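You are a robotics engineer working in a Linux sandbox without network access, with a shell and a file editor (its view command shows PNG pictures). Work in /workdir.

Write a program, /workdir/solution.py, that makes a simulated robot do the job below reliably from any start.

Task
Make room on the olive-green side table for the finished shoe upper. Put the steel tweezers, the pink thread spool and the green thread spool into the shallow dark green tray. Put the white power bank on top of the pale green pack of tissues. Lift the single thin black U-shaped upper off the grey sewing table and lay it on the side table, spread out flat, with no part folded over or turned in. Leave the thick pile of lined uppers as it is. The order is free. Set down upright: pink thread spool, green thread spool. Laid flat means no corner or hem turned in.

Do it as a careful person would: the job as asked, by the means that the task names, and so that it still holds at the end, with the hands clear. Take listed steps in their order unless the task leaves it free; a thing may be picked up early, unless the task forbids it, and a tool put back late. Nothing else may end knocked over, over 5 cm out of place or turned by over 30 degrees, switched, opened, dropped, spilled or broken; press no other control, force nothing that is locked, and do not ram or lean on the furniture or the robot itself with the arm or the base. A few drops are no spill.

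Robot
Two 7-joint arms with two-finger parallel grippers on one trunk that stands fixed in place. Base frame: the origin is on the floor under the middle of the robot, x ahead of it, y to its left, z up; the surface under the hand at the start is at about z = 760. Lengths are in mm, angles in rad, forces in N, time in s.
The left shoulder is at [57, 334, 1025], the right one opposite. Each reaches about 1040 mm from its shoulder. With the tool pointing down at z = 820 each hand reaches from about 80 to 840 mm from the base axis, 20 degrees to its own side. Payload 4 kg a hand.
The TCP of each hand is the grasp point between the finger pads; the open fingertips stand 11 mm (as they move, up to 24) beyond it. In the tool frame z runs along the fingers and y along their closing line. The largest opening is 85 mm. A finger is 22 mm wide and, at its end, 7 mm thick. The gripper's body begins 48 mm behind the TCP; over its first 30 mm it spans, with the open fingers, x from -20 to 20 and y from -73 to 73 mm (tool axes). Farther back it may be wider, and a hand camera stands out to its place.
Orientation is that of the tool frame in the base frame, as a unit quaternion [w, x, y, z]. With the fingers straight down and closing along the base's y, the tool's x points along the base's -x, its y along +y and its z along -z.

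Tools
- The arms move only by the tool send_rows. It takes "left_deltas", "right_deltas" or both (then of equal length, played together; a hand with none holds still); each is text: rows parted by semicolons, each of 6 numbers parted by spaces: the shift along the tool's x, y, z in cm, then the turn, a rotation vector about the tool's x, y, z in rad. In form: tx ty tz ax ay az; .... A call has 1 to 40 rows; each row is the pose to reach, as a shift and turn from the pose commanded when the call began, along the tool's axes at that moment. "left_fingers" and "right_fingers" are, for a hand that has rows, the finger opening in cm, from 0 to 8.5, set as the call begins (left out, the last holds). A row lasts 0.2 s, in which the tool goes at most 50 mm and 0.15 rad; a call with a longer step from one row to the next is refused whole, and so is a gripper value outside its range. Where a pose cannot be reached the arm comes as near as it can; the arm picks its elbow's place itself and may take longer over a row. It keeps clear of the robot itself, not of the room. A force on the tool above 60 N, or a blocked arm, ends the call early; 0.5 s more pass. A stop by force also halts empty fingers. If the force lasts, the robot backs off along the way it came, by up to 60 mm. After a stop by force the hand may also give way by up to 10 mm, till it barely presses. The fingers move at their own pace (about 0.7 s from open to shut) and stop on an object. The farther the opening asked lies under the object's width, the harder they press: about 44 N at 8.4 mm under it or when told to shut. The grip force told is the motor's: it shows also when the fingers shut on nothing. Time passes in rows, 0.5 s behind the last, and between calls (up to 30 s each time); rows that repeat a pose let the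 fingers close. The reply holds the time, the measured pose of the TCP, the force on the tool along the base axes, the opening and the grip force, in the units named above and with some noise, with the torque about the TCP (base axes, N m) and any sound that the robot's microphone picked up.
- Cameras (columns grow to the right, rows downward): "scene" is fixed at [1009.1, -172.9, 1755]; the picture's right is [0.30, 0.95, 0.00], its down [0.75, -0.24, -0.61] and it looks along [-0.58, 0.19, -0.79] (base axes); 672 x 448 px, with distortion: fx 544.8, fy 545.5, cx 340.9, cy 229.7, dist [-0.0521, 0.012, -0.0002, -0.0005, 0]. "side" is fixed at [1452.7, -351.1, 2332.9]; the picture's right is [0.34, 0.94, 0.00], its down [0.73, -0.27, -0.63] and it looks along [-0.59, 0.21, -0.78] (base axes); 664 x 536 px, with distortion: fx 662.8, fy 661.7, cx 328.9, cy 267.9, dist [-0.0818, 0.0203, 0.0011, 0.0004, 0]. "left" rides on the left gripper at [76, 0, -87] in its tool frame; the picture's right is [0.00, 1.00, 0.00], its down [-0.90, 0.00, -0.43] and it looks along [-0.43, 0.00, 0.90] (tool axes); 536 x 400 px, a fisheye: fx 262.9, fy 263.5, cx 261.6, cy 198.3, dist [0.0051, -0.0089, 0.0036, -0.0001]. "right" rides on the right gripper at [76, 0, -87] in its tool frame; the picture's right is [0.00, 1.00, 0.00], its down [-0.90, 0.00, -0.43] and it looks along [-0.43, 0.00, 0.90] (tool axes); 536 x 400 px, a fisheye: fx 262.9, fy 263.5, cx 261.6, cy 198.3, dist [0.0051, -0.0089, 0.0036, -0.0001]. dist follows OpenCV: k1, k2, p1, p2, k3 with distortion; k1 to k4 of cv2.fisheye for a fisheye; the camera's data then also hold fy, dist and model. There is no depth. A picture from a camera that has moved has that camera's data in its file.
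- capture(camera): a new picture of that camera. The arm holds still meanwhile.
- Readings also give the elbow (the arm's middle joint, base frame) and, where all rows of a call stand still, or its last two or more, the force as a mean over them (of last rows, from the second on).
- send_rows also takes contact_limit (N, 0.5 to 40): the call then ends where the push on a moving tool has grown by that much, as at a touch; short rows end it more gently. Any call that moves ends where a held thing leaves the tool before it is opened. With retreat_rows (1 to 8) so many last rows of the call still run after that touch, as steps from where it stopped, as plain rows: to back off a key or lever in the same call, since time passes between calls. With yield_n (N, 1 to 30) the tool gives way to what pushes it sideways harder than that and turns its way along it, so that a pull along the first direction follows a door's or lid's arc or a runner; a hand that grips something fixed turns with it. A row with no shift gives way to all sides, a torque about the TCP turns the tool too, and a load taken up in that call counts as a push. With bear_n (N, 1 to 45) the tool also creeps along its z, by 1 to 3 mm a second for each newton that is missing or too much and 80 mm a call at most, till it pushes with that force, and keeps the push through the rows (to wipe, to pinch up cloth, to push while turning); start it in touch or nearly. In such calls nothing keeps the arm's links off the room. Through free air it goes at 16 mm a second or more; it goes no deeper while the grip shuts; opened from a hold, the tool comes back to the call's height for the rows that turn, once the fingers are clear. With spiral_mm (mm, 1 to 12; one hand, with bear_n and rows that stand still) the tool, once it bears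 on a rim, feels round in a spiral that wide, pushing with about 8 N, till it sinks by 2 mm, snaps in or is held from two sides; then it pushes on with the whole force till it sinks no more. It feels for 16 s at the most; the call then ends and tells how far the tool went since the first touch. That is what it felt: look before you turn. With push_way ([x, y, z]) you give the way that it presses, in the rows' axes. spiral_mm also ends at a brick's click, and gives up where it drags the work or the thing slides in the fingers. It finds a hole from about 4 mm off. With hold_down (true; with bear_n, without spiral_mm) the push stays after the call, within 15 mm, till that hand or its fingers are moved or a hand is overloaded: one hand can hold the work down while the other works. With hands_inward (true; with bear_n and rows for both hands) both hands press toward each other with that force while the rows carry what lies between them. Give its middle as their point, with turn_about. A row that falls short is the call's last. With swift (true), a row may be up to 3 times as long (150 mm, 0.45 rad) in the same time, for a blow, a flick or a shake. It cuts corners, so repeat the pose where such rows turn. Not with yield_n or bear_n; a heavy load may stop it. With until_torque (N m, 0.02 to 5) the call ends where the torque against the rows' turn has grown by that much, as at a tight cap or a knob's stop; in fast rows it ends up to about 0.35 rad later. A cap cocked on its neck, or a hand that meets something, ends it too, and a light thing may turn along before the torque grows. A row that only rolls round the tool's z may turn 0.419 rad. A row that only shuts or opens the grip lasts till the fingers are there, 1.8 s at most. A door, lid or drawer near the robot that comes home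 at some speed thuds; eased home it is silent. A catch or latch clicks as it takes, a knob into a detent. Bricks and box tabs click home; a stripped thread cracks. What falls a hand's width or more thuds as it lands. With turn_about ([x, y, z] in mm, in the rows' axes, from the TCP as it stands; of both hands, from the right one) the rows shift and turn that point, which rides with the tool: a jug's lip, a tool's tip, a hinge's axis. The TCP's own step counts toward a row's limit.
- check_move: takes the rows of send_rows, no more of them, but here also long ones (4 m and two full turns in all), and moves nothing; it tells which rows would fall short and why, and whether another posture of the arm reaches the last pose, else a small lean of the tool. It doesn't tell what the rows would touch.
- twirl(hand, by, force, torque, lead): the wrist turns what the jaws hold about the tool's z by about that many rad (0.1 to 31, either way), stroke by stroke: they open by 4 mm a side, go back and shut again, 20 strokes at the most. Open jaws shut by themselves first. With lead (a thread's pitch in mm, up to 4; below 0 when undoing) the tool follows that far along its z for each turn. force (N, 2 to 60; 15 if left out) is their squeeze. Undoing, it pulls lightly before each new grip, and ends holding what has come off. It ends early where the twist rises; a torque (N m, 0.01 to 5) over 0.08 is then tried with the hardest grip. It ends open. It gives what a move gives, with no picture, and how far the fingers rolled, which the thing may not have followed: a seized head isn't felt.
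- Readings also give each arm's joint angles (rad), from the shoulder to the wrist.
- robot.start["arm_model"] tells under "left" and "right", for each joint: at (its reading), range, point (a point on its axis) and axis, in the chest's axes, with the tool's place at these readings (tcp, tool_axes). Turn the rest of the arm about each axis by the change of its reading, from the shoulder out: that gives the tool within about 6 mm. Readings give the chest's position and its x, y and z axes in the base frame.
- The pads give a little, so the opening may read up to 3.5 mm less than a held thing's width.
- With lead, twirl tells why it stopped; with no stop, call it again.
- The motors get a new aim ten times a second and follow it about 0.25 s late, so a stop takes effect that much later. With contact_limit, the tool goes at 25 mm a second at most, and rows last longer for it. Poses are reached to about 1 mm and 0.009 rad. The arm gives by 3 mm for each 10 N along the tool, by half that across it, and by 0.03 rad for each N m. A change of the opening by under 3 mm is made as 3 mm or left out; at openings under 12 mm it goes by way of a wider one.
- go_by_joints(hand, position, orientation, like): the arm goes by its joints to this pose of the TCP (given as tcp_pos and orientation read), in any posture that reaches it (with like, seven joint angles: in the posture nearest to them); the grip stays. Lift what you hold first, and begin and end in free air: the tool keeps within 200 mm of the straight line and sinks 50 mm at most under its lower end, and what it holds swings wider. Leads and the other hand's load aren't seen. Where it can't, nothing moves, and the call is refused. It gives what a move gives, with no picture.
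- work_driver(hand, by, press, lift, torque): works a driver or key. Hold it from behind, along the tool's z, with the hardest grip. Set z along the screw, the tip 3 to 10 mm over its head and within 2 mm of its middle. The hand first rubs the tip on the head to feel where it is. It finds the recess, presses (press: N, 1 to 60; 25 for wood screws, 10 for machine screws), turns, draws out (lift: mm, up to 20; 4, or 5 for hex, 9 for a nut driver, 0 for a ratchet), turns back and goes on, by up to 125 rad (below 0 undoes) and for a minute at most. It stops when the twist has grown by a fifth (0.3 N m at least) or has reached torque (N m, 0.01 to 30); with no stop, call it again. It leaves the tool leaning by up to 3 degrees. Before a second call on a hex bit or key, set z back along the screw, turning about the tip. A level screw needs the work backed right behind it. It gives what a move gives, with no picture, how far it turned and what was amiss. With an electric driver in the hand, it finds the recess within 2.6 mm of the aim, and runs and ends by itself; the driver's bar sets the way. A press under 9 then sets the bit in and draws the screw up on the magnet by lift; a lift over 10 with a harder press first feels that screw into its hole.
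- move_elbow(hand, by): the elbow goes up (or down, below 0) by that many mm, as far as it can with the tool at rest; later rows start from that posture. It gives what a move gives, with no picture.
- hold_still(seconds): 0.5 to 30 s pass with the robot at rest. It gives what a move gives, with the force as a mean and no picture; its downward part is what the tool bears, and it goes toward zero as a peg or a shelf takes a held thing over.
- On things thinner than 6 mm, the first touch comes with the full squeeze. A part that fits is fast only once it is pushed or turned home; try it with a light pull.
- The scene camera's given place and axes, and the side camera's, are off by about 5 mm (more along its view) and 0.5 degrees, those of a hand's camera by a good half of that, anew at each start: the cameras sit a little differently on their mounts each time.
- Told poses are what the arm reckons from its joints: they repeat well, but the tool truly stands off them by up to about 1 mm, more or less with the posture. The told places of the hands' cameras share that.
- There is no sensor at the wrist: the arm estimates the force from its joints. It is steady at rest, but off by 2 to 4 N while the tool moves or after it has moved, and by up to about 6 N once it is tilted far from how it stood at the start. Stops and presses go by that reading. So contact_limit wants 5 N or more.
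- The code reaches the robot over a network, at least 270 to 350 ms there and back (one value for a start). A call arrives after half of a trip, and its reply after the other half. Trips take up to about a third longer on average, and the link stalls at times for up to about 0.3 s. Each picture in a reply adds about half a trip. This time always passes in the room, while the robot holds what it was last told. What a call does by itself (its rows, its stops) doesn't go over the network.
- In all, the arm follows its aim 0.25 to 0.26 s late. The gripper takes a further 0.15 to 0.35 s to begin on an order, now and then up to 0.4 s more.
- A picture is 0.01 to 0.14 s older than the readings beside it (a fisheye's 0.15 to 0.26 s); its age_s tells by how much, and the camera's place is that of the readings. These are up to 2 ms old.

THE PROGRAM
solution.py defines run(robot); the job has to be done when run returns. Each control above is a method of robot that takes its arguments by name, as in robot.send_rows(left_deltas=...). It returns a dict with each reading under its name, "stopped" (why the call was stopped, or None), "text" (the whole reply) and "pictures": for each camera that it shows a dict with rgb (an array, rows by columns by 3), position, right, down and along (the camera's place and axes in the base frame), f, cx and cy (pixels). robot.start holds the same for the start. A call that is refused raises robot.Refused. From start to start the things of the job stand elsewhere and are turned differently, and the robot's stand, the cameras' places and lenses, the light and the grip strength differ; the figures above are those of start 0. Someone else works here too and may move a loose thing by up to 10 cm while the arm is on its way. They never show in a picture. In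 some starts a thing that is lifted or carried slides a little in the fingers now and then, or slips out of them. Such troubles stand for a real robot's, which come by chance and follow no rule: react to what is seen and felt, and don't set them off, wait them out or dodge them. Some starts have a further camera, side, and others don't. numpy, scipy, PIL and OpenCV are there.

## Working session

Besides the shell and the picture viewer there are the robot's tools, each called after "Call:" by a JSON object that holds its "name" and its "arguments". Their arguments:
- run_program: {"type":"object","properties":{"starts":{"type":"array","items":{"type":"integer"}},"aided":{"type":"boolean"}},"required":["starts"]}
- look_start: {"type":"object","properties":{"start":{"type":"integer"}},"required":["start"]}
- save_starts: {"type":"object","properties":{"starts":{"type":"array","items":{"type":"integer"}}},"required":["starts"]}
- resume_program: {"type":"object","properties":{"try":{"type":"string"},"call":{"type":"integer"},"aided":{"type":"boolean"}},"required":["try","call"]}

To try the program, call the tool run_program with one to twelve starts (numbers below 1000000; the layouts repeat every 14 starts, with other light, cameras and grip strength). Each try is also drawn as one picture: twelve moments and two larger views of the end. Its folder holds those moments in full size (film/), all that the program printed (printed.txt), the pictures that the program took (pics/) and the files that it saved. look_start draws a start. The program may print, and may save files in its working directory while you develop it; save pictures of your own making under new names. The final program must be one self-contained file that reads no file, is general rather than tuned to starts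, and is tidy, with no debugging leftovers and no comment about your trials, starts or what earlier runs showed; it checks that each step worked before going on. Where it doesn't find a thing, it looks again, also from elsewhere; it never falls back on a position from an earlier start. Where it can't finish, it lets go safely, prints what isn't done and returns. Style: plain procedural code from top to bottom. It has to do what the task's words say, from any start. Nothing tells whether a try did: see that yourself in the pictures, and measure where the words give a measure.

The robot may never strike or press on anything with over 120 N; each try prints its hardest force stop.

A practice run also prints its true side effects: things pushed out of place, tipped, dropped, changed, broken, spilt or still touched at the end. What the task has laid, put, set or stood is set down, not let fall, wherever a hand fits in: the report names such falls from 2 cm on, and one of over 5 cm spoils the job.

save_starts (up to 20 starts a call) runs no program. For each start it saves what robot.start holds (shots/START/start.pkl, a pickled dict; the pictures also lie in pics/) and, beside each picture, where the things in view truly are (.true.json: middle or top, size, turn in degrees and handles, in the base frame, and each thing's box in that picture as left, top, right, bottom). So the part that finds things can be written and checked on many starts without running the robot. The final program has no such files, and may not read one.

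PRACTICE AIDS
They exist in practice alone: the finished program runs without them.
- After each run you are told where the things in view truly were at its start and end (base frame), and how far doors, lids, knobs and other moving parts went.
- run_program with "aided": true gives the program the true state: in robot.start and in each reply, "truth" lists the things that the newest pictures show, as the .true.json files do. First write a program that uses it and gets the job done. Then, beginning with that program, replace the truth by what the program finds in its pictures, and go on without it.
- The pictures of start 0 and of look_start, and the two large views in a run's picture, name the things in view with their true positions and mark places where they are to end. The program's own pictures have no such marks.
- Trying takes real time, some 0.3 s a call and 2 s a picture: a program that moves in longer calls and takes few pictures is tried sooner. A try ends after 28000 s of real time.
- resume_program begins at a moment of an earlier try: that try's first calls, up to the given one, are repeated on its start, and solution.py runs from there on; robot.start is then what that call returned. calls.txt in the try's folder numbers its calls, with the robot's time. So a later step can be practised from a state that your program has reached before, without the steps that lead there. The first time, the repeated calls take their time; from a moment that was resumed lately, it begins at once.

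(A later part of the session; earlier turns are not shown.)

```bash
cd /workdir && cat dev/build.sh dev/bx.sh && wc -l src/*.py && cat src/a_head.py src/b_vision.py
```

```text
#!/bin/bash
# build.sh [final]
cd /workdir; cat src/[a-z]_*.py > solution.py; [ "$1" = final ] || cat dev/trace.py >> solution.py; python -m py_compile solution.py && rm -rf __pycache__; wc -l solution.py
#!/bin/bash
cd /workdir; cat src/[a-z]_*.py dev/trace.py dev/xbase.py dev/$1.py > solution.py; python -m py_compile solution.py && rm -rf __pycache__
  151 src/a_head.py
  285 src/b_vision.py
  163 src/c_motion.py
  217 src/d_plan.py
  308 src/e_job.py
 1124 total
"""Clear the side table into the tray and onto the tissues, then lay the shoe upper flat on it.

A hand pose is (x, y, z, yaw, pitch): yaw is the side of the hand that its camera is on, and pitch
leans the fingers toward that side. The line along which the fingers close always stays level.
"""
from collections import Counter
from itertools import product

import cv2
import numpy as np
from scipy.spatial import cKDTree
from scipy.spatial.transform import Rotation

HANDS = ("left", "right")
SHOULDER = {"left": np.array([57.0, 334.0, 1025.0]), "right": np.array([57.0, -334.0, 1025.0])}
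INWARD = {"left": -1, "right": 1}  # the sense of a turn toward the other arm
UPPER_ARM, FOREARM, TOOL = 421.0, 314.0, 309.5
CAMERA_MOUNT = np.array([76.0, 0.0, -87.0])
BLEED = 0.9  # pixels by which a bright background eats into a dark outline
TABLE = 760.0

TWEEZERS, PINK, GREEN = "tweezers", "pink spool", "green spool"
BANK, TRAY, PACK = "power bank", "tray", "pack of tissues"
UPPER, SIDE_TABLE = "shoe upper", "side table"
SPOOLS = (PINK, GREEN)
LOOSE = (TWEEZERS, PINK, GREEN, BANK)
UPRIGHT, LYING, INVERTED = "upright", "lying", "inverted"
SIZE = {TWEEZERS: (120, 9, 7), PINK: (28, 28, 43), GREEN: (28, 28, 43), BANK: (95, 62, 20),
        TRAY: (148, 99, 11), PACK: (183, 100, 24), UPPER: (290, 290, 2), SIDE_TABLE: (540, 690, 0)}
MACHINE_GAP = 550  # from the side table's edge across the sewing table to the machine's head
MACHINE_HEIGHT = 310
PILE_ZONE = 220  # the pile of lined uppers lies within this of the machine's head
LEAST_SCORE = {TWEEZERS: 0.65, PINK: 0.65, GREEN: 0.65, BANK: 0.62, TRAY: 0.5, PACK: 0.45, UPPER: 0.5, SIDE_TABLE: 0.4}
LENIENCE = 0.1  # a find from afar may score this much less, since a close look follows
UPPER_HALF = [(-145, 0), (-143, 35), (-132, 60), (-108, 84), (-60, 103), (-16, 115), (111, 144), (124, 61),
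              (122, 41), (112, 22), (87, 7), (58, 6), (9, 22), (-10, 20), (-18, 12), (-20, 0)]
UPPER_OUTLINE = np.array(UPPER_HALF + [(u, -v) for u, v in UPPER_HALF[-2:0:-1]], float)

GRIP = {TWEEZERS: (30, 9, 0.7), PINK: (60, 27, 13), GREEN: (60, 27, 13), BANK: (85, 62, 3.5)}  # opening, width, tips over the floor
DESTINATION = {TWEEZERS: TRAY, PINK: TRAY, GREEN: TRAY, BANK: PACK}
HEAD_START = {BANK: 28, TWEEZERS: 18, PINK: 0, GREEN: 0}  # the spools go last, so that nothing is carried over them in the tray
TRAY_SLOT = {TWEEZERS: (0, 22), PINK: (34, -17), GREEN: (-34, -17)}
HOVER = 890.0  # TCP height for close looks and for going about empty-handed
LIFT = 58.0  # how high a thing is carried
PITCHES = (0.0, 0.2, -0.2, 0.4, -0.4)
STOOP = -0.55  # the pitch at which a lying spool is taken, to stand it up a quarter turn later
PINCH_AT, PINCH_OPENING = (-100, 0), 60  # where on the upper's toe it is pinched, in its own frame
HANGING = 1045.0  # TCP height at which the upper hangs clear of the tables
LAYING = [(240, 1030), (120, 965), (-30, 850), (-100, 797)]  # toward the heels from the middle of its place, and TCP height
HAND_HULL = np.array([(x, y, z) for x in (-20, 20) for y, z in ((-55, 20), (55, 20), (-73, -48), (73, -48))]
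                     + [(100, y, -90) for y in (-25, 25)]
                     + [(50 * np.cos(a), 50 * np.sin(a), z) for a in np.arange(8) * np.pi / 4 for z in (-170, -260)])
POSTURE = [0, 0.3, 0, 1.4, 0, 1.45, 0]  # joint angles with the elbow on top and room to turn either way
PARK = {"left": (380, 640, 1050, 0.5, 0), "right": (400, -520, 1130, 0, 0)}
LOOKOUTS = [{"left": (430, 370, 1090, 0, 0), "right": (430, -240, 1090, 0, 0)},
            {"left": (600, 370, 1090, 0, 0.2), "right": (600, -200, 1090, 0, 0.2)},
            {"left": (560, 560, 1000, 0.4, 0), "right": (480, 0, 1000, 0.6, 0)},
            {"left": (340, 520, 1000, 1.2, 0), "right": (360, -40, 1000, 1.4, 0)},
            {"left": (620, 220, 980, -0.2, 0.2), "right": (440, -330, 1000, 0.3, 0)}]

readings = {}
aim = {}
mounts = {}
olive = {}
things = {}
ruled_out = {}
set_by_hand = set()
awkward = Counter()


# ---------------------------------------------------------------- geometry

def wrap(angle, period=2 * np.pi):
    return (angle + period / 2) % period - period / 2


def heading(angle):
    return np.array([np.cos(angle), np.sin(angle)])


def turned(points, angle):
    c, s = heading(angle)
    return np.asarray(points, float) @ np.array([[c, s], [-s, c]])


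def to_base(thing, points):
    return thing["xy"] + turned(points, thing["yaw"])


def to_own(thing, points):
    return turned(np.asarray(points, float) - thing["xy"], -thing["yaw"])


def rectangle(length, width):
    return np.array([(-1, -1), (-1, 1), (1, 1), (1, -1)]) * (length / 2, width / 2)


def lattice(length, width, step):
    axes = [np.linspace(-side / 2, side / 2, int(side // step) + 1) if side >= step else [0.0] for side in (length, width)]
    return np.stack(np.meshgrid(*axes, indexing="ij"), -1).reshape(-1, 2)


def along_outline(outline, step):
    """Evenly spread points on a clockwise outline, each with the angle of its outward normal."""
    closed = np.vstack([outline, outline[:1]])
    sides = np.diff(closed, axis=0)
    marks = np.r_[0, np.cumsum(np.hypot(*sides.T))]
    count = int(np.ceil(marks[-1] / step))
    at = (np.arange(count) + 0.5) / count * marks[-1]
    side = sides[np.searchsorted(marks, at) - 1]
    return np.c_[np.interp(at, marks, closed[:, 0]), np.interp(at, marks, closed[:, 1])], np.arctan2(side[:, 0], -side[:, 1])


def outside_by(thing, points):
    """How far points lie outside a thing's footprint; negative inside."""
    own = to_own(thing, points)
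    length, width = (43, 28) if thing["stance"] == LYING else SIZE[thing["name"]][:2]
    if length == width and thing["name"] in SPOOLS:
        return np.linalg.norm(own, axis=-1) - width / 2
    over = np.abs(own) - (length / 2, width / 2)
    return np.linalg.norm(np.maximum(over, 0), axis=-1) + np.minimum(over.max(-1), 0)


def from_machine(points):
    """How far points stand to the left of the sewing machine's head."""
    return to_own(things[SIDE_TABLE], points)[..., 1] + SIZE[SIDE_TABLE][1] / 2 + MACHINE_GAP


def on_tables(points):
    depth, width = SIZE[SIDE_TABLE][:2]
    own = to_own(things[SIDE_TABLE], points)
    return (np.abs(own[..., 0]) < depth / 2) & (own[..., 1] < width / 2) & (from_machine(points) > 30)


def circle(radius, count=16):
    return radius * heading(-np.arange(count) * 2 * np.pi / count).T


def tool_axes(yaw, pitch):
    c, s, cp, sp = np.cos(yaw), np.sin(yaw), np.cos(pitch), np.sin(pitch)
    return np.array([[cp * c, s, sp * c], [cp * s, -c, sp * s], [sp, 0.0, -cp]])


def tip_length(opening):
    """How far the fingertips stand beyond the TCP; they swing on 57 mm links."""
    return np.sqrt(57.0**2 - (opening / 2 - 5.5) ** 2) - 32.5


def measured(hand):
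    w, x, y, z = readings[hand + "_orientation"]
    return np.array(readings[hand + "_tcp_pos"], float), Rotation.from_quat([x, y, z, w]).as_matrix()


# ---------------------------------------------------------------- seeing

def project(view, points):
    """Fisheye pixels of points in the base frame."""
    place = view["tcp"] + view["axes"] @ mounts.get(view["hand"], CAMERA_MOUNT)
    ray = (np.asarray(points, float) - place) @ np.array([view["right"], view["down"], view["along"]]).T
    radius = np.hypot(ray[..., 0], ray[..., 1]) + 1e-9
    angle = np.arctan2(radius, ray[..., 2])
    bent = angle * np.polyval(np.r_[view["dist"][3::-1], 1], np.minimum(angle, 1.5) ** 2) / radius
    return (ray[..., :2] * bent[..., None] * (view["f"], view["fy"]) + (view["cx"] - 0.5, view["cy"] - 0.5)).astype(np.float32)


def sample(image, pixels):
    flat = pixels if pixels.ndim == 3 else pixels[None]
    values = cv2.remap(image, flat[..., 0], flat[..., 1], cv2.INTER_LINEAR)
    return values if pixels.ndim == 3 else values[0]


def make_view(hand, picture, held=None):
    """A hand camera's picture, with a mask of where neither the hand nor what it holds is in the way."""
    tcp, axes = measured(hand)
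    view = dict(picture, hand=hand, tcp=tcp, axes=axes, opening=readings[hand + "_width"])
    rows, columns = np.indices(view["rgb"].shape[:2])
    clear = (np.hypot(columns - view["cx"], rows - view["cy"]) < view["f"]) & (rows < view["cy"] + 0.28 * view["f"])
    view["clear"] = clear.astype(np.float32)
    half, tip = view["opening"] / 2, tip_length(view["opening"])
    blocks = [[(x, side * y, z) for x in (-14, 14) for y, z in ((half - 3, tip + 3), (half + 11, tip + 3), (half - 3, -30), (half + 20, -30))]
              for side in (-1, 1)]
    if held is not None:
        blocks.append(held)
    for block in blocks:
        hull = cv2.convexHull(np.round(project(view, tcp + np.array(block) @ axes.T)).astype(np.int32))
        cv2.fillConvexPoly(view["clear"], hull, 0)
    return view


def calibrate(hand, views):
    """Finds the camera's true seat from the outline of the open fingers, and the side table's colour."""
    brightest = np.max([np.log(view["rgb"].mean(2) + 8) for view in views], axis=0).astype(np.float32)
    view = views[-1]
    half, tip = view["opening"] / 2, tip_length(view["opening"])
    corners = np.array([(11, half + 7, tip - 9), (11, half + 7, tip), (11, half, tip), (-11, half, tip), (-11, half, tip - 25)])
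    share = np.linspace(0.15, 0.85, 7)[:, None]
    edge = np.concatenate([a + share * (b - a) for a, b in zip(corners, corners[1:])])
    onward = np.repeat(np.diff(corners, axis=0), len(share), axis=0) * 0.01
    points = view["tcp"] + np.vstack([edge, edge * (1, -1, 1)]) @ view["axes"].T
    onward = np.vstack([onward, -onward * (1, -1, 1)]) @ view["axes"].T
    mounts[hand] = CAMERA_MOUNT
    for step, count, gap in ((1.0, 10, 2.5), (0.25, 5, 1.2)):
        shifts = (np.indices([2 * count + 1] * 3).reshape(3, -1).T - count) * step
        moved = points[None] - (shifts @ view["axes"].T)[:, None]
        pixels = project(view, moved)
        tangent = project(view, moved + onward) - pixels
        outward = tangent[..., ::-1] * np.float32([-1, 1]) / np.linalg.norm(tangent, axis=2, keepdims=True)
        contrast = sample(brightest, pixels + (gap - BLEED) * outward) - sample(brightest, pixels - (gap + BLEED) * outward)
        mounts[hand] = mounts[hand] + shifts[np.argmax(np.tanh(contrast).sum(1))]
    patch = np.c_[lattice(300, 160, 10) + (490, 210), np.full(31 * 17, TABLE)]
    colours = [sample(view["rgb"], project(view, patch))[sample(view["clear"], project(view, patch)) > 0.9] for view in views]
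    olive[hand] = np.log(np.median(np.vstack(colours), axis=0) + 8).astype(np.float32)


def top_view(view, grid, height):
    """Lightness, red-green and green-blue against the side table, and the highest and lowest channel, on a level grid; and each cell's weight."""
    points = np.dstack([grid, np.full(grid.shape[:2], height)])
    pixels = project(view, points)
    rgb = sample(cv2.GaussianBlur(view["rgb"].astype(np.float32), (0, 0), 0.6), pixels)
    logs = np.log(rgb + 8) - olive[view["hand"]]
    tone = np.dstack([logs.mean(2), logs[..., 0] - logs[..., 1], logs[..., 1] - logs[..., 2], rgb.max(2) / 255, rgb.min(2) / 255])
    distance = np.linalg.norm(points - view["tcp"] - view["axes"] @ CAMERA_MOUNT, axis=2)
    return tone, ((sample(view["clear"], pixels) > 0.99) * (300 / distance) ** 3).astype(np.float32)


def ramp(value, no, yes):
    return np.clip((value - no) / (yes - no), 0, 1) * 2 - 1


def colour_cue(name, tone, cell):
    """From -1 to 1: how much each cell looks like the named material."""
    light, red, yellow, highest, lowest = np.moveaxis(cv2.GaussianBlur(tone, (0, 0), 0.8), 2, 0)
    green = yellow - red
    if name == "hole":
        return ramp(cv2.dilate(light, np.ones([int(10 / cell) | 1] * 2)) - light, 0.1, 0.35)
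    if name.startswith("by "):
        nearby = cv2.getStructuringElement(cv2.MORPH_ELLIPSE, [int(30 / cell) | 1] * 2)
        return np.maximum(cv2.dilate(colour_cue(name[3:], tone, cell), nearby), -0.2)
    if name == "white":
        neutral = np.minimum(ramp(green, 0.02, -0.03), ramp(red + yellow, -0.16, -0.11))
        return np.minimum(ramp(light, -0.12, 0.04), np.maximum(neutral, ramp(lowest, 0.92, 0.96)))
    if name == "pale green":
        return np.minimum(ramp(light, -0.5, -0.3), np.maximum(ramp(green, -0.005, 0.045), np.minimum(ramp(highest, 0.95, 0.99), 0.3)))
    limits = {"olive": [(abs(red), 0.06, 0.03), (abs(yellow), 0.09, 0.05), (light, -0.7, -0.5)],
              "teal": [(red, -0.06, -0.11), (light, 0.15, 0.0), (light, -1.05, -0.85), (yellow, 0.15, 0.05)],
              "dark": [(light, -0.25, -0.55)],
              "black": [(light, -0.55, -0.85), (green, 0.4, 0.2)],
              "wood": [(red, 0.03, 0.11), (yellow, 0.04, 0.14)],
              "pink": [(red, 0.1, 0.28), (yellow, 0.05, -0.05)],
              "green": [(green, 0.2, 0.55), (red, 0.0, -0.15)]}[name]
    return np.min([ramp(*limit) for limit in limits], axis=0)


def line_cue(name, tone, cell, normal):
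    """From -1 to 1: how much each cell lies on an edge, a narrow bar, or a lone bar on plain ground, across the given normal."""
    span = (np.arange(2 * int(14 / cell) + 1) - int(14 / cell)) * cell
    across, lengthwise = np.moveaxis(turned(np.dstack(np.meshgrid(span, span, indexing="ij")), -normal), 2, 0)
    colour = tone[..., :3] * np.float32([1, 2, 2])

    def streak(offset):
        kernel = np.exp(-((across - offset) / max(1.6, 0.8 * cell)) ** 2 - (lengthwise / 5) ** 2)
        return cv2.filter2D(colour, -1, (kernel / kernel.sum()).astype(np.float32))

    if name == "edge":
        gap = max(1.8, cell)
        strength = np.linalg.norm(streak(gap) - streak(-gap), axis=2)
    else:
        middle, gap = streak(0), 7 if name == "bar" else 10
        one, other = middle - streak(gap), middle - streak(-gap)
        strength = np.minimum(np.linalg.norm(one, axis=2), np.linalg.norm(other, axis=2))
        if name == "bar":
            strength = np.minimum(strength, np.sqrt(np.maximum((one * other).sum(2), 0)))
        else:
            strength = np.maximum(strength - 0.7 * np.linalg.norm(one - other, axis=2), 0)
    return np.minimum(2.4 * strength / (strength + 0.06) - 1, 1)


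def template(name, stance=UPRIGHT):
    """What a thing looks like from above, as parts of (cue, height, points, normals, weight)."""
    length, width, height = SIZE[name]
    if name in SPOOLS:
        flange, thread = ("white", "pink") if name == PINK else ("wood", "green")
        if stance == LYING:
            ends = np.vstack([lattice(0, 16, 8) + (end, 0) for end in (-20, 20)])
            return [(thread, 22, lattice(24, 12, 6), None, 0.45), (flange, 22, ends, None, 0.15),
                    (thread, 16, along_outline(rectangle(54, 42), 12)[0], None, -0.2),
                    ("edge", 14, np.vstack([lattice(28, 0, 7) + (0, side) for side in (-12.5, 12.5)]), np.full(10, np.pi / 2), 0.2)]
        return [(flange, height, circle(9, 12), None, 0.33), ("hole", height, circle(1, 3), None, 0.2 if stance == UPRIGHT else -0.2),
                ("edge", height, *along_outline(circle(14.2), 5.6), 0.27), ("by " + thread, 16, circle(1, 3), None, 0.2)]
    if name == TWEEZERS:
        beyond = np.array([(-77, 0), (-71, 0), (-65, 0), (65, 0), (71, 0), (77, 0)])
        return [("bar", 4, lattice(116, 0, 4), np.full(30, np.pi / 2), 0.5), ("bar", 4, beyond, np.full(6, np.pi / 2), -0.2),
                ("lone bar", 4, lattice(100, 0, 10), np.full(11, np.pi / 2), 0.18), ("black", 4, lattice(90, 22, 11), None, -0.12)]
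    if name == UPPER:
        points, normals = along_outline(UPPER_OUTLINE, 18)
        outward = heading(normals).T
        return [("black", height, points - 5 * outward, None, 0.4), ("black", height, points + 5 * outward, None, -0.4),
                ("black", height, np.array([(u, v * (u + 330) / 330) for u, v in lattice(180, 130, 45) if u < -40 or abs(v) > 50]), None, 0.2)]
    if name == SIDE_TABLE:
        return [("olive", 0, along_outline(rectangle(length - 24, width - 24), 25)[0], None, 0.45),
                ("olive", 0, along_outline(rectangle(length + 24, width + 24), 25)[0], None, -0.35),
                ("black", 0, lattice(500, 0, 25) - (0, width / 2 + 10), None, 0.2)]

    def ring(offset, step):
        return along_outline(rectangle(length + 2 * offset, width + 2 * offset), step)

    inside = lattice(length - 24, width - 24, width / 5)
    if name == TRAY:
        return [("edge", height - 2, *ring(0, 9), 0.38), ("teal", 3, inside, None, 0.22),
                ("dark", height - 2, ring(-3, 9)[0], None, 0.22), ("dark", height - 2, ring(4, 9)[0], None, -0.18)]
    colour = "pale green" if name == PACK else "white"
    return [("edge", height - 2, *ring(0, 8), 0.45), (colour, height, ring(-9, 12)[0] if name == PACK else inside, None, 0.35),
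            (colour, height, ring(10, 12)[0], None, -0.2)]


def match(parts, views, centre, extent, yaws, cell, floor, allowed=None):
    """Tries the template at every cell and yaw; gives the best fit, its score and how much of it was in view."""
    rim = int(np.ceil(max(np.hypot(*part[2].T).max() for part in parts) / cell)) + 1
    half = np.ceil(np.asarray(extent) / cell).astype(int)
    grid = np.dstack(np.meshgrid(*[centre[i] + np.arange(-half[i] - rim, half[i] + rim + 1) * cell for i in (0, 1)], indexing="ij"))
    shape = 2 * half + 1
    tops, layers = {}, {}

    def layer(cue, height, normal):
        turn = None if normal is None else int(np.round(normal / np.pi * 16)) % 16
        if height not in tops:
            tops[height] = [top for top in (top_view(view, grid, floor + height) for view in views) if top[1].any()]
        if (cue, height, turn) not in layers:
            total, weights = np.zeros((2,) + grid.shape[:2], np.float32)
            for tone, weight in tops[height]:
                total += weight * (colour_cue(cue, tone, cell) if turn is None else line_cue(cue, tone, cell, turn * np.pi / 16))
                weights += weight
            layers[cue, height, turn] = total / (weights + 1e-6), weights > 0
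        return layers[cue, height, turn]

    def probes(yaw):
        for cue, height, points, normals, weight in parts:
            for k, cells in enumerate(np.round(turned(points, yaw) / cell).astype(int) + rim):
                yield layer(cue, height, None if normals is None else normals[k] + yaw), cells, weight / len(points)

    barred = ~allowed(grid[rim:-rim, rim:-rim]) if allowed else np.zeros(shape, bool)
    best = (-np.inf, 0.0, (0, 0))
    for yaw in yaws:
        score = np.zeros(shape, np.float32)
        for (value, _), (i, j), weight in probes(yaw):
            score += weight * value[i:i + shape[0], j:j + shape[1]]
        score[barred] = -9
        score = cv2.GaussianBlur(score, (0, 0), 0.6)
        peak = np.unravel_index(np.argmax(score), shape)
        if score[peak] > best[0]:
            best = (score[peak], yaw, peak)
    score, yaw, peak = best
    seen = sum(abs(weight) * in_view[tuple(cells + peak)] for (_, in_view), cells, weight in probes(yaw))
    return {"xy": grid[peak[0] + rim, peak[1] + rim], "yaw": yaw, "score": float(score / max(seen, 0.45)), "seen": seen}


def find(name, views, centre, extent, floor=TABLE, allowed=None):
    """The best fit of a thing within extent of centre, searched coarsely and then finely."""
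    fits = []
    for stance in (UPRIGHT, LYING, INVERTED) if name in SPOOLS else (UPRIGHT,):
        parts = template(name, stance)
        size = 43 if name in SPOOLS else max(SIZE[name])
        cell = {UPPER: 5.0, SIDE_TABLE: 8.0, PACK: 3.0}.get(name, 2.5)
        step = min(0.2, 3.2 * cell / size)
        yaws = np.arange(0, 2 * np.pi if name == UPPER else np.pi, step)
        if name == SIDE_TABLE:
            yaws = np.arange(-6, 7) * step
        near = np.linspace(-step, step, 9)
        if name in SPOOLS and stance != LYING:
            yaws = near = np.zeros(1)
        fit = match(parts, views, centre, np.broadcast_to(extent, 2), yaws, cell, floor, allowed)
        if fit["score"] > 0:
            fit = match(parts, views, fit["xy"], (2 * cell, 2 * cell), fit["yaw"] + near, cell / 2.5, floor)
        fits.append(dict(fit, name=name, stance=stance, floor=floor))
    return max(fits, key=lambda fit: fit["score"] + 0.05 * (fit["stance"] == UPRIGHT))


def spot(name, views, centre, extent, lenience=0.0):
    """A thing's pose if the views show it near centre, at a place where it can lie; else None."""
    def on_pack(points):
        return outside_by(things[PACK], points) < 0

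    def allowed(points):
        free = on_tables(points)
        for place in ruled_out.get(name, []):
            free &= np.linalg.norm(points - place, axis=-1) > 30
        if name == UPPER:
            free &= from_machine(points) > PILE_ZONE
        if name == TWEEZERS:
            free &= np.abs(from_machine(points) - MACHINE_GAP + 10) > 14
        if name == TWEEZERS and TRAY in things:
            free &= np.abs(outside_by(things[TRAY], points) + 2) > 7
        if name in (TWEEZERS, BANK) + SPOOLS and PACK in things:
            free &= outside_by(things[PACK], points) > (12 if name == TWEEZERS else 0)
        return free

    groups = [[view] for view in views] if name in LOOSE else [views]
    fits = [find(name, group, centre, extent, TABLE, allowed) for group in groups]
    if name in (BANK,) + SPOOLS and PACK in things and (np.abs(things[PACK]["xy"] - centre) < np.add(extent, 60)).all():
        fits += [find(name, group, things[PACK]["xy"], 95, TABLE + SIZE[PACK][2], on_pack) for group in groups]
    fit = max(fits, key=lambda fit: fit["score"] * min(fit["seen"] / 0.9, 1))
    if name == BANK and fit["floor"] > TABLE:
        lenience += 0.15
    return fit if fit["score"] > LEAST_SCORE[name] - lenience and fit["seen"] > (0.25 if name in (TRAY, PACK) else 0.7) else None


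def top_end(view, spool):
    """The way a lying spool's top points, if the view shows one of its ends: only the top has a hole. Else None."""
    camera = view["tcp"] + view["axes"] @ CAMERA_MOUNT - np.r_[spool["xy"], spool["floor"]]
    along = camera[:2] @ heading(spool["yaw"])
    if abs(along) < 21 + 0.33 * np.linalg.norm(camera):
        return None
    facing = spool["yaw"] + np.pi * (along < 0)
    middles = spool["xy"] + turned(lattice(14, 8, 0.5) + (21, 0), facing)
    ring = np.vstack([(0, 0), circle(8, 40)])
    points = np.c_[middles, np.full(len(middles), spool["floor"] + 15)][:, None] + np.c_[ring[:, :1] * heading(facing + np.pi / 2), ring[:, 1]]
    light = sample(np.log(view["rgb"].mean(2) + 8).astype(np.float32), project(view, points))
    return facing + np.pi * ((light[:, 1:].min(1) - light[:, 0]).max() < 0.3)


def black_patch(view, centre):
    """The points round centre that show black cloth, how deep inside it each lies, and which are the largest patch's core."""
    grid = centre + lattice(720, 720, 3).reshape(241, 241, 2)
    tone, weight = top_view(view, grid, TABLE + SIZE[UPPER][2])
    black = (colour_cue("black", tone, 3) > 0) & (weight > 0) & on_tables(grid) & (from_machine(grid) > PILE_ZONE)
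    depth = 3 * cv2.distanceTransform(black.astype(np.uint8), cv2.DIST_L2, 5)
    labels = cv2.connectedComponents((depth > 18).astype(np.uint8))[1]
    largest = 1 + np.argmax(np.bincount(labels.ravel(), minlength=2)[1:])
    return grid[black], depth[black], labels[black] == largest


def find_toe(view, centre):
    """The upper's pose going by its toe alone, if that lies open; else None."""
    parts = [(cue, height, points[points[:, 0] < -10], None, weight) for cue, height, points, _, weight in template(UPPER)]
    fit = match(parts, [view], centre, (180, 180), np.arange(0, 2 * np.pi, 0.07), 4.0, TABLE)
    return fit if fit["score"] > 0.8 else None
```

```bash
cd /workdir && cat src/c_motion.py src/d_plan.py
```

```text
# ---------------------------------------------------------------- moving

def bearing(hand, point):
    return np.arctan2(point[1] - SHOULDER[hand][1], point[0] - SHOULDER[hand][0])


def pose_of(hand):
    """The pose last commanded, with its yaw wound as the wrist is."""
    place, axes, about = aim[hand]
    return np.r_[place, about + wrap(np.arctan2(axes[0, 1], -axes[1, 1]) - about), np.arctan2(axes[2, 0], -axes[2, 2])]


def at_height(pose, z):
    return np.r_[pose[:2], z, pose[3:]]


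def raised(pose, by):
    return at_height(pose, pose[2] + by)


def wrist_of(hand, pose):
    """Where the wrist is, from the shoulder."""
    return pose[:3] - TOOL * tool_axes(*pose[3:])[:, 2] - SHOULDER[hand]


def reach_margin(hand, pose):
    """Roughly how many mm a pose lies inside what the arm's length, its wrist joints and the other arm allow."""
    arm = wrist_of(hand, pose)
    span = np.linalg.norm(arm)
    other_shoulder = SHOULDER[hand][:2] * (1, -1)
    apart = min(np.linalg.norm(point - other_shoulder) for point in (pose[:2], SHOULDER[hand][:2] + arm[:2]))
    margin = min(span - 255, 730 - span, apart - 235)
    if margin < 0:
        return margin
    slope = np.arcsin(arm[2] / span) - np.arccos((FOREARM**2 + span**2 - UPPER_ARM**2) / (2 * FOREARM * span))
    azimuth = np.arctan2(arm[1], arm[0])
    bend = np.arccos(tool_axes(*pose[3:])[:, 2] @ np.r_[heading(azimuth) * np.cos(slope), np.sin(slope)])
    return min(margin, 300 * (1.98 - bend), 300 * (2.4 - abs(pose[3] - azimuth)))


def machine_margin(pose):
    """How far the hand, its camera and the wrist stay from the sewing machine."""
    points = pose[:3] + HAND_HULL @ tool_axes(*pose[3:]).T
    low = points[:, 2] < TABLE + MACHINE_HEIGHT
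    return from_machine(points[low, :2]).min() if low.any() and SIDE_TABLE in things else np.inf


def send(robot, rows, opening=None, **options):
    """Plays the poses given for each hand as one call; gives why it was stopped, or None."""
    deltas = {}
    for hand, poses in rows.items():
        place, axes, _ = aim[hand]
        deltas[hand] = [np.r_[axes.T @ (pose[:3] - place) / 10, Rotation.from_matrix(axes.T @ tool_axes(*pose[3:])).as_rotvec()] for pose in poses]
    lead = 1 + int(max(max(np.linalg.norm(first[:3]) / 4.6, np.linalg.norm(first[3:]) / 0.135) for first, *_ in deltas.values()))
    for hand, (first, *rest) in deltas.items():
        played = [first * (k + 1) / lead for k in range(lead)] + rest
        options[hand + "_deltas"] = "; ".join(" ".join(f"{value:.4f}" for value in delta) for delta in played)
        if opening is not None:
            options[hand + "_fingers"] = float(np.clip(opening, 0, 85)) / 10
    reply = robot.send_rows(**options)
    readings.update(reply)
    for hand, poses in rows.items():
        place, axes = measured(hand)
        wanted = tool_axes(*poses[-1][3:])
        lag = Rotation.from_matrix(wanted.T @ axes).as_rotvec()
        arrived = not reply["stopped"] and np.linalg.norm(place - poses[-1][:3]) < 4
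        aim[hand] = ((place + poses[-1][:3]) / 2 if arrived else place,
                     wanted @ Rotation.from_rotvec(lag * (0.4 if np.linalg.norm(lag) < 0.02 else 1)).as_matrix(), poses[-1][3])
    return reply["stopped"]


def straighten(robot, hand, pose):
    """Brings an arm to a pose in the plain posture that the reckoning of its reach assumes."""
    x, y, z, w = Rotation.from_matrix(tool_axes(*pose[3:])).as_quat()
    try:
        readings.update(robot.go_by_joints(hand=hand, position=list(pose[:3]), orientation=[w, x, y, z], like=POSTURE))
    except robot.Refused as refusal:
        print(f"The {hand} arm keeps its posture: {refusal}")
    place, axes = measured(hand)
    aim[hand] = place, axes, bearing(hand, place) + readings[hand + "_joint angles"][6] * INWARD[hand]


def short_by(rows):
    """How far, in mm at the hand's length, the hands stand off their last rows."""
    return max(np.linalg.norm((pose_of(hand) - poses[-1]) * (1, 1, 1, 150, 150)) for hand, poses in rows.items())


def move(robot, ways, step=42.0, opening=None):
    """Takes each hand through its waypoints, starting and ending gently, at step mm a row; gives why it ended early, or None."""
    paths = {hand: np.array([pose_of(hand), *way], float) for hand, way in ways.items()}
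    legs = np.max([np.maximum(np.linalg.norm(np.diff(path[:, :3], axis=0), axis=1) / step,
                              np.linalg.norm(np.diff(path[:, 3:], axis=0), axis=1) / 0.12) for path in paths.values()], axis=0)
    marks = np.r_[0, np.cumsum(legs + 1e-3)]
    pace = np.r_[0.35, 0.7, np.ones(max(int(np.ceil(marks[-1])) - 2, 0)), 0.7, 0.35]
    times = np.cumsum(pace) / pace.sum() * marks[-1]
    rows = {hand: np.array([np.interp(times, marks, column) for column in path.T]).T for hand, path in paths.items()}
    for first in range(0, len(times), 22):
        part = {hand: poses[first:first + 22] for hand, poses in rows.items()}
        stopped = send(robot, part, opening)
        if not stopped and 4 < short_by(part) < 30:
            stopped = send(robot, {hand: [poses[-1]] * 2 for hand, poses in part.items()})
        if stopped or short_by(part) > 10:
            return stopped or "fell short"
    return None


def route(hand, goal, height=HOVER):
    """Waypoints to goal that cross at height or above, and keep off the shoulder and the sewing machine."""
    way = np.linspace(*[at_height(pose, max(pose[2], height)) for pose in (pose_of(hand), np.array(goal, float))], 9)
    out = np.array([wrist_of(hand, pose)[:2] for pose in way])
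    radius = np.linalg.norm(out, axis=1)
    way[:, :2] += out * np.maximum(min(radius[0], radius[-1], 330) / radius - 1, 0)[:, None]
    for pose in way[1:-1]:
        pose[1] += max(0, 15 - machine_margin(pose))
    return [*way, goal]


def travel(robot, hand, goal, step=42.0, opening=None, height=HOVER):
    return move(robot, {hand: route(hand, goal, height)}, step, opening)


def park(robot, hands):
    ways = {hand: route(hand, PARK[hand]) for hand in hands if np.linalg.norm(pose_of(hand)[:3] - PARK[hand][:3]) > 20}
    if ways:
        move(robot, ways, opening=85)


def untwist(robot, hand):
    """Takes an empty hand up and back to the plain posture, if its wrist has flipped or its elbow has swung far aside."""
    _, _, swing, _, roll, bend, _ = readings[hand + "_joint angles"]
    if bend < 0.2 or max(abs(swing), abs(roll)) > 1.5:
        move(robot, {hand: [at_height(pose_of(hand), max(pose_of(hand)[2], 1000))]})
        straighten(robot, hand, LOOKOUTS[0][hand])


def make_way_for(robot, hand):
    """Readies an arm for work, with the other one parked."""
    for each in HANDS:
        untwist(robot, each)
    park(robot, [other for other in HANDS if other != hand])


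def lower(robot, hand, expected, lowest):
    """Goes straight down, slowly from just over the expected height on; tells whether the hand met something."""
    pose = pose_of(hand)
    slow = min(pose[2], expected + 9)
    heights = np.r_[np.arange(pose[2], slow, -5)[1:], np.arange(slow, lowest, -2), lowest]
    for first in range(0, len(heights), 36):
        if send(robot, {hand: [at_height(pose, z) for z in heights[first:first + 36]]}, contact_limit=6):
            return True
    return False


def stay(robot, hand, rows, opening=None, **options):
    """Rows that stand still, to work the fingers or to bear down."""
    options[hand + "_deltas"] = "; ".join(["0 0 0 0 0 0"] * rows)
    if opening is not None:
        options[hand + "_fingers"] = float(np.clip(opening, 0, 85)) / 10
    readings.update(robot.send_rows(**options))
    if "bear_n" in options or readings["stopped"]:
        aim[hand] = *measured(hand), aim[hand][2]


# ---------------------------------------------------------------- looking for things

def look(robot, hand, held=None):
    return make_view(hand, robot.capture(camera=hand)["pictures"][hand], held)


def note(fit):
    """Records a thing's pose, if there is one; a thing that looks the same half a turn round keeps the nearer yaw."""
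    if fit and fit["name"] in things and fit["name"] != UPPER:
        before = things[fit["name"]]["yaw"]
        fit["yaw"] = before + wrap(fit["yaw"] - before, np.pi)
    if fit:
        things[fit["name"]] = fit


def refresh(name, view):
    """Looks for a thing round where it was; gives how far off it is now, or None if it is not to be seen."""
    before, fit = things[name], spot(name, [view], things[name]["xy"], 130)
    if fit is None:
        return None
    moved = np.linalg.norm(fit["xy"] - before["xy"])
    if fit["stance"] == LYING:
        top = top_end(view, fit)
        fit["top"] = before.get("top") if top is None and moved < 20 else top
    load = [things[other] for other in LOOSE if DESTINATION[other] == name and in_place(other)]
    note(fit)
    for thing in load if moved > 12 else []:
        thing.update(xy=to_base(fit, to_own(before, thing["xy"])), yaw=thing["yaw"] + fit["yaw"] - before["yaw"])
    return moved


def overlook(hand, xy, z):
    """A pose at height z from which the hand's camera has the place xy in the middle of its clear view."""
    ahead = bearing(hand, xy)
    poses = [np.r_[xy - 1.3 * (z - TABLE) * pitch * heading(ahead), z, ahead, pitch] for pitch in (0.2, 0, 0.35, -0.2, 0.5, -0.4)]
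    return max(poses, key=lambda pose: min(reach_margin(hand, pose), machine_margin(pose), 15))


def look_round(robot, lookouts):
    move(robot, {hand: route(hand, lookouts[hand]) for hand in HANDS}, opening=85)
    return [look(robot, hand) for hand in HANDS]


def survey(robot):
    """The first look over both tables: sets the cameras up, and finds the side table and the things on either."""
    views = [make_view(hand, robot.start["pictures"][hand]) for hand in HANDS]
    for hand in HANDS:
        straighten(robot, hand, LOOKOUTS[0][hand])
    views += look_round(robot, LOOKOUTS[0]) + look_round(robot, LOOKOUTS[1])
    for hand in HANDS:
        calibrate(hand, [view for view in views if view["hand"] == hand])
    views = views[2:]
    for lookouts in LOOKOUTS[2:]:
        table = find(SIDE_TABLE, views, (520, 340), 160)
        if table["score"] > LEAST_SCORE[SIDE_TABLE]:
            note(table)
            for name in (TRAY, PACK, UPPER) + LOOSE:
                note(spot(name, views, to_base(table, (0, 0 if name in LOOSE else -620)), (280, 350), LENIENCE))
            return
        views += look_round(robot, lookouts)


def search(robot, names):
    """Looks from one pair of lookouts after another till all the named things are found."""
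    views = look_round(robot, LOOKOUTS[0])
    for lookouts in LOOKOUTS[1:]:
        views = views[-2:] + look_round(robot, lookouts)
        for name in names:
            if name not in things:
                note(spot(name, views, to_base(things[SIDE_TABLE], (0, -260)), (280, 610), LENIENCE))
        if all(name in things for name in names):
            return
    ruled_out.clear()


def lose(name):
    """Forgets a thing that is not where it was thought to be, and rules that place out for the next searches."""
    ruled_out[name] = ruled_out.get(name, [])[-1:] + [things.pop(name)["xy"]]


# ---------------------------------------------------------------- planning

def in_place(name):
    if name not in things or name not in set_by_hand or DESTINATION[name] not in things:
        return False
    thing, holder = things[name], things[DESTINATION[name]]
    if name == BANK:
        return thing["floor"] > TABLE and outside_by(holder, thing["xy"]) < -28
    if name == TWEEZERS:
        return outside_by(holder, to_base(thing, lattice(112, 0, 112))).max() < -2
    return thing["stance"] == UPRIGHT and outside_by(holder, thing["xy"]) < -18


def room_at(points, level, *ignored):
    """The least distance from the points to any thing that stands higher than level."""
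    others = [thing for name, thing in things.items() if name not in ignored and thing["floor"] + SIZE[name][2] > level]
    return min([outside_by(thing, points).min() for thing in others], default=np.inf)


def best_of(options):
    """Of options that begin with their merit, the best; None if there is none."""
    return max(filter(None, options), key=lambda option: option[0], default=None)


def rated(hand, pose, name, merit):
    """A pose with its merit for reach, ease of the wrist and room round the hand; None if it can't be taken."""
    margin = min(reach_margin(hand, pose), reach_margin(hand, at_height(pose, HOVER)), machine_margin(pose))
    if margin < 0:
        return None
    opening = GRIP[name][0]
    fingers = [(x, side * (opening / 2 + y), z) for x in (-12, 0, 12) for side in (-1, 1) for y, z in ((0, 22), (8, 22), (18, -20))]
    points = pose[:3] + np.vstack([fingers, HAND_HULL[HAND_HULL[:, 2] < 0]]) @ tool_axes(*pose[3:]).T
    room = np.inf
    for other, thing in things.items():
        low = points[:, 2] < thing["floor"] + SIZE[other][2] + 8
        if other in LOOSE + (PACK,) and other != name and low.any() and (name, other) != (BANK, PACK):
            room = min(room, outside_by(thing, points[low, :2]).min())
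    ease = abs(pose[3] - bearing(hand, pose)) + abs(pose[3] - pose_of(hand)[3])
    return merit + min(margin, 40) / 4 + 1.5 * min(room, 15) + 6 * min(room - 4, 0) - 2 * ease, pose


def usual_grip(thing):
    """How a thing is held: the shift along it, the turn from its length, and the fingertips' height over its floor."""
    return 0, 0, GRIP[thing["name"]][2] if thing["stance"] == UPRIGHT else 3


def makeshift_grips(thing):
    """Grips that lift a thing away from the tray's rim: the tweezers off their middle, the others higher up."""
    if thing["name"] == TWEEZERS:
        return [(shift, 0, GRIP[TWEEZERS][2]) for shift in (-40, -20, 20, 40)]
    return [(0, np.pi / 2 * (thing["stance"] == LYING), SIZE[TRAY][2] + 2)]


def catches_rim(thing, grip):
    """Whether fingers that close with this grip would sweep across the tray's rim."""
    shift, _, gap = grip
    span = GRIP[thing["name"]][0] + 14
    sweep = to_base(thing, lattice(span if thing["stance"] == INVERTED else 30, span, 6) + (shift, 0))
    depth = outside_by(things[TRAY], sweep) if TRAY in things else np.inf
    return thing["floor"] + gap < TABLE + SIZE[TRAY][2] and np.min(depth) < 3 and np.max(depth) > -3


def best_pose(hand, pitch, thing, merit=0.0, grip=None):
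    """The best pose of a hand at a given pitch on a thing as it lies, or is to lie, with its merit."""
    name = thing["name"]
    shift, turn, gap = grip or usual_grip(thing)
    ahead = bearing(hand, thing["xy"])
    turns = wrap(thing["yaw"] + turn + np.array([0, np.pi]) - ahead)
    if name in SPOOLS and thing["stance"] != LYING:
        turns = np.arange(-8, 9) * 0.26
    if pitch == STOOP and thing.get("top") is not None:
        turns = turns[np.cos(ahead + turns - thing["top"]) > 0]
    z = thing["floor"] + gap + tip_length(GRIP[name][1]) * np.cos(pitch) + 11 * abs(np.sin(pitch))
    xy = to_base(thing, (shift, 0))
    return best_of(rated(hand, np.r_[xy + 7 * (pitch == STOOP) * heading(yaw), z, yaw, pitch], name, merit - 20 * abs(pitch) - abs(shift) / 4)
                   for yaw in ahead + turns)


def final_drop(name, hand, pitch):
    """The best pose at which to set a thing down on the pack or in the tray, with its merit."""
    holder = things[DESTINATION[name]]

    def place(own, turn, floor):
        return {"name": name, "stance": UPRIGHT, "xy": to_base(holder, own), "yaw": holder["yaw"] + turn, "floor": floor}

    if name == BANK:
        return best_of(best_pose(hand, pitch, place(own, turn, TABLE + SIZE[PACK][2]), -np.hypot(*own) / 2 - cost)
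                       for own in lattice(20, 20, 10) for turn, cost in ((0, 0), (np.pi / 2, 5), (0.6, 8), (-0.6, 8)))
    slots = np.vstack([TRAY_SLOT[name], lattice(0, 48, 8) if name == TWEEZERS else lattice(88, 40, 10)])
    outline = lattice(120, 9, 8) if name == TWEEZERS else circle(14)
    merit, slot = best_of((2 * min(room_at(to_base(holder, slot + outline), TABLE, name, TRAY, UPPER) - 16, 0) - np.hypot(*(slot - slots[0])) / 4, slot)
                          for slot in slots)
    return best_pose(hand, pitch, place(slot, 0, TABLE + 2), merit)


def free_spots(name):
    """Spots on the side table with room for a thing, each with a merit for that room and for both hands' reach."""
    for xy in to_base(things[SIDE_TABLE], lattice(320, 400, 40) - (0, 80)):
        spans = [np.linalg.norm(xy - SHOULDER[hand][:2]) for hand in HANDS]
        room = room_at(xy[None], TABLE, name) - max(SIZE[name][:2]) / 2
        yield min(room, 50) - 50 - max(max(spans) - 600, 0) / 4 - max(380 - min(spans), 0) / 4, xy


def halfway_drop(name, hand, pitch):
    """The best pose at which to set a thing down as it is, where it is easy to take again."""
    merit, xy = best_of(free_spots(name))
    righter = min(HANDS, key=lambda hand: awkward[name, hand, righting_drop])
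    yaw = bearing(righter, xy) + 1.3 * INWARD[righter] if name in SPOOLS else 0.3
    return best_pose(hand, pitch, dict(things[name], xy=xy, yaw=yaw, floor=TABLE, top=None), merit)


def righting_drop(name, hand, pitch):
    """The best pose at which to set a tipped spool down a quarter turn on; the hand then lies low and across the arm."""
    spots = sorted(free_spots(name), key=lambda option: -option[0])[:12]
    turns = np.array([0.9, 1.2, 1.5]) * INWARD[hand]
    return best_of(rated(hand, np.r_[xy - 15 * heading(yaw), TABLE + 28, yaw, pitch + np.pi / 2], name, merit)
                   for merit, xy in spots for yaw in bearing(hand, xy) + turns)


def best_plan(name):
    """The best way to bring a thing to its place, else a step nearer to it: (merit, hand, grasp, kind of drop)."""
    thing = things[name]
    direct = (final_drop, PITCHES) if thing["stance"] == UPRIGHT else (righting_drop, [STOOP])
    for kind, pitches, grips in (direct + ([usual_grip(thing)],), (halfway_drop, PITCHES, [usual_grip(thing)]),
                                 (halfway_drop, PITCHES, makeshift_grips(thing))):
        options = []
        for hand, pitch, grip in product(HANDS, pitches, grips):
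            grasp = not catches_rim(thing, grip) and best_pose(hand, pitch, thing, grip=grip)
            drop = grasp and awkward[name, hand, kind] < 2 and kind(name, hand, pitch)
            if drop:
                way = min(np.linalg.norm(grasp[1][:2] - pose_of(hand)[:2]), 100)
                options.append((grasp[0] + drop[0] - way / 25 - 40 * awkward[name, hand, kind], hand, grasp[1], kind))
        if options:
            return best_of(options)
    return None
```

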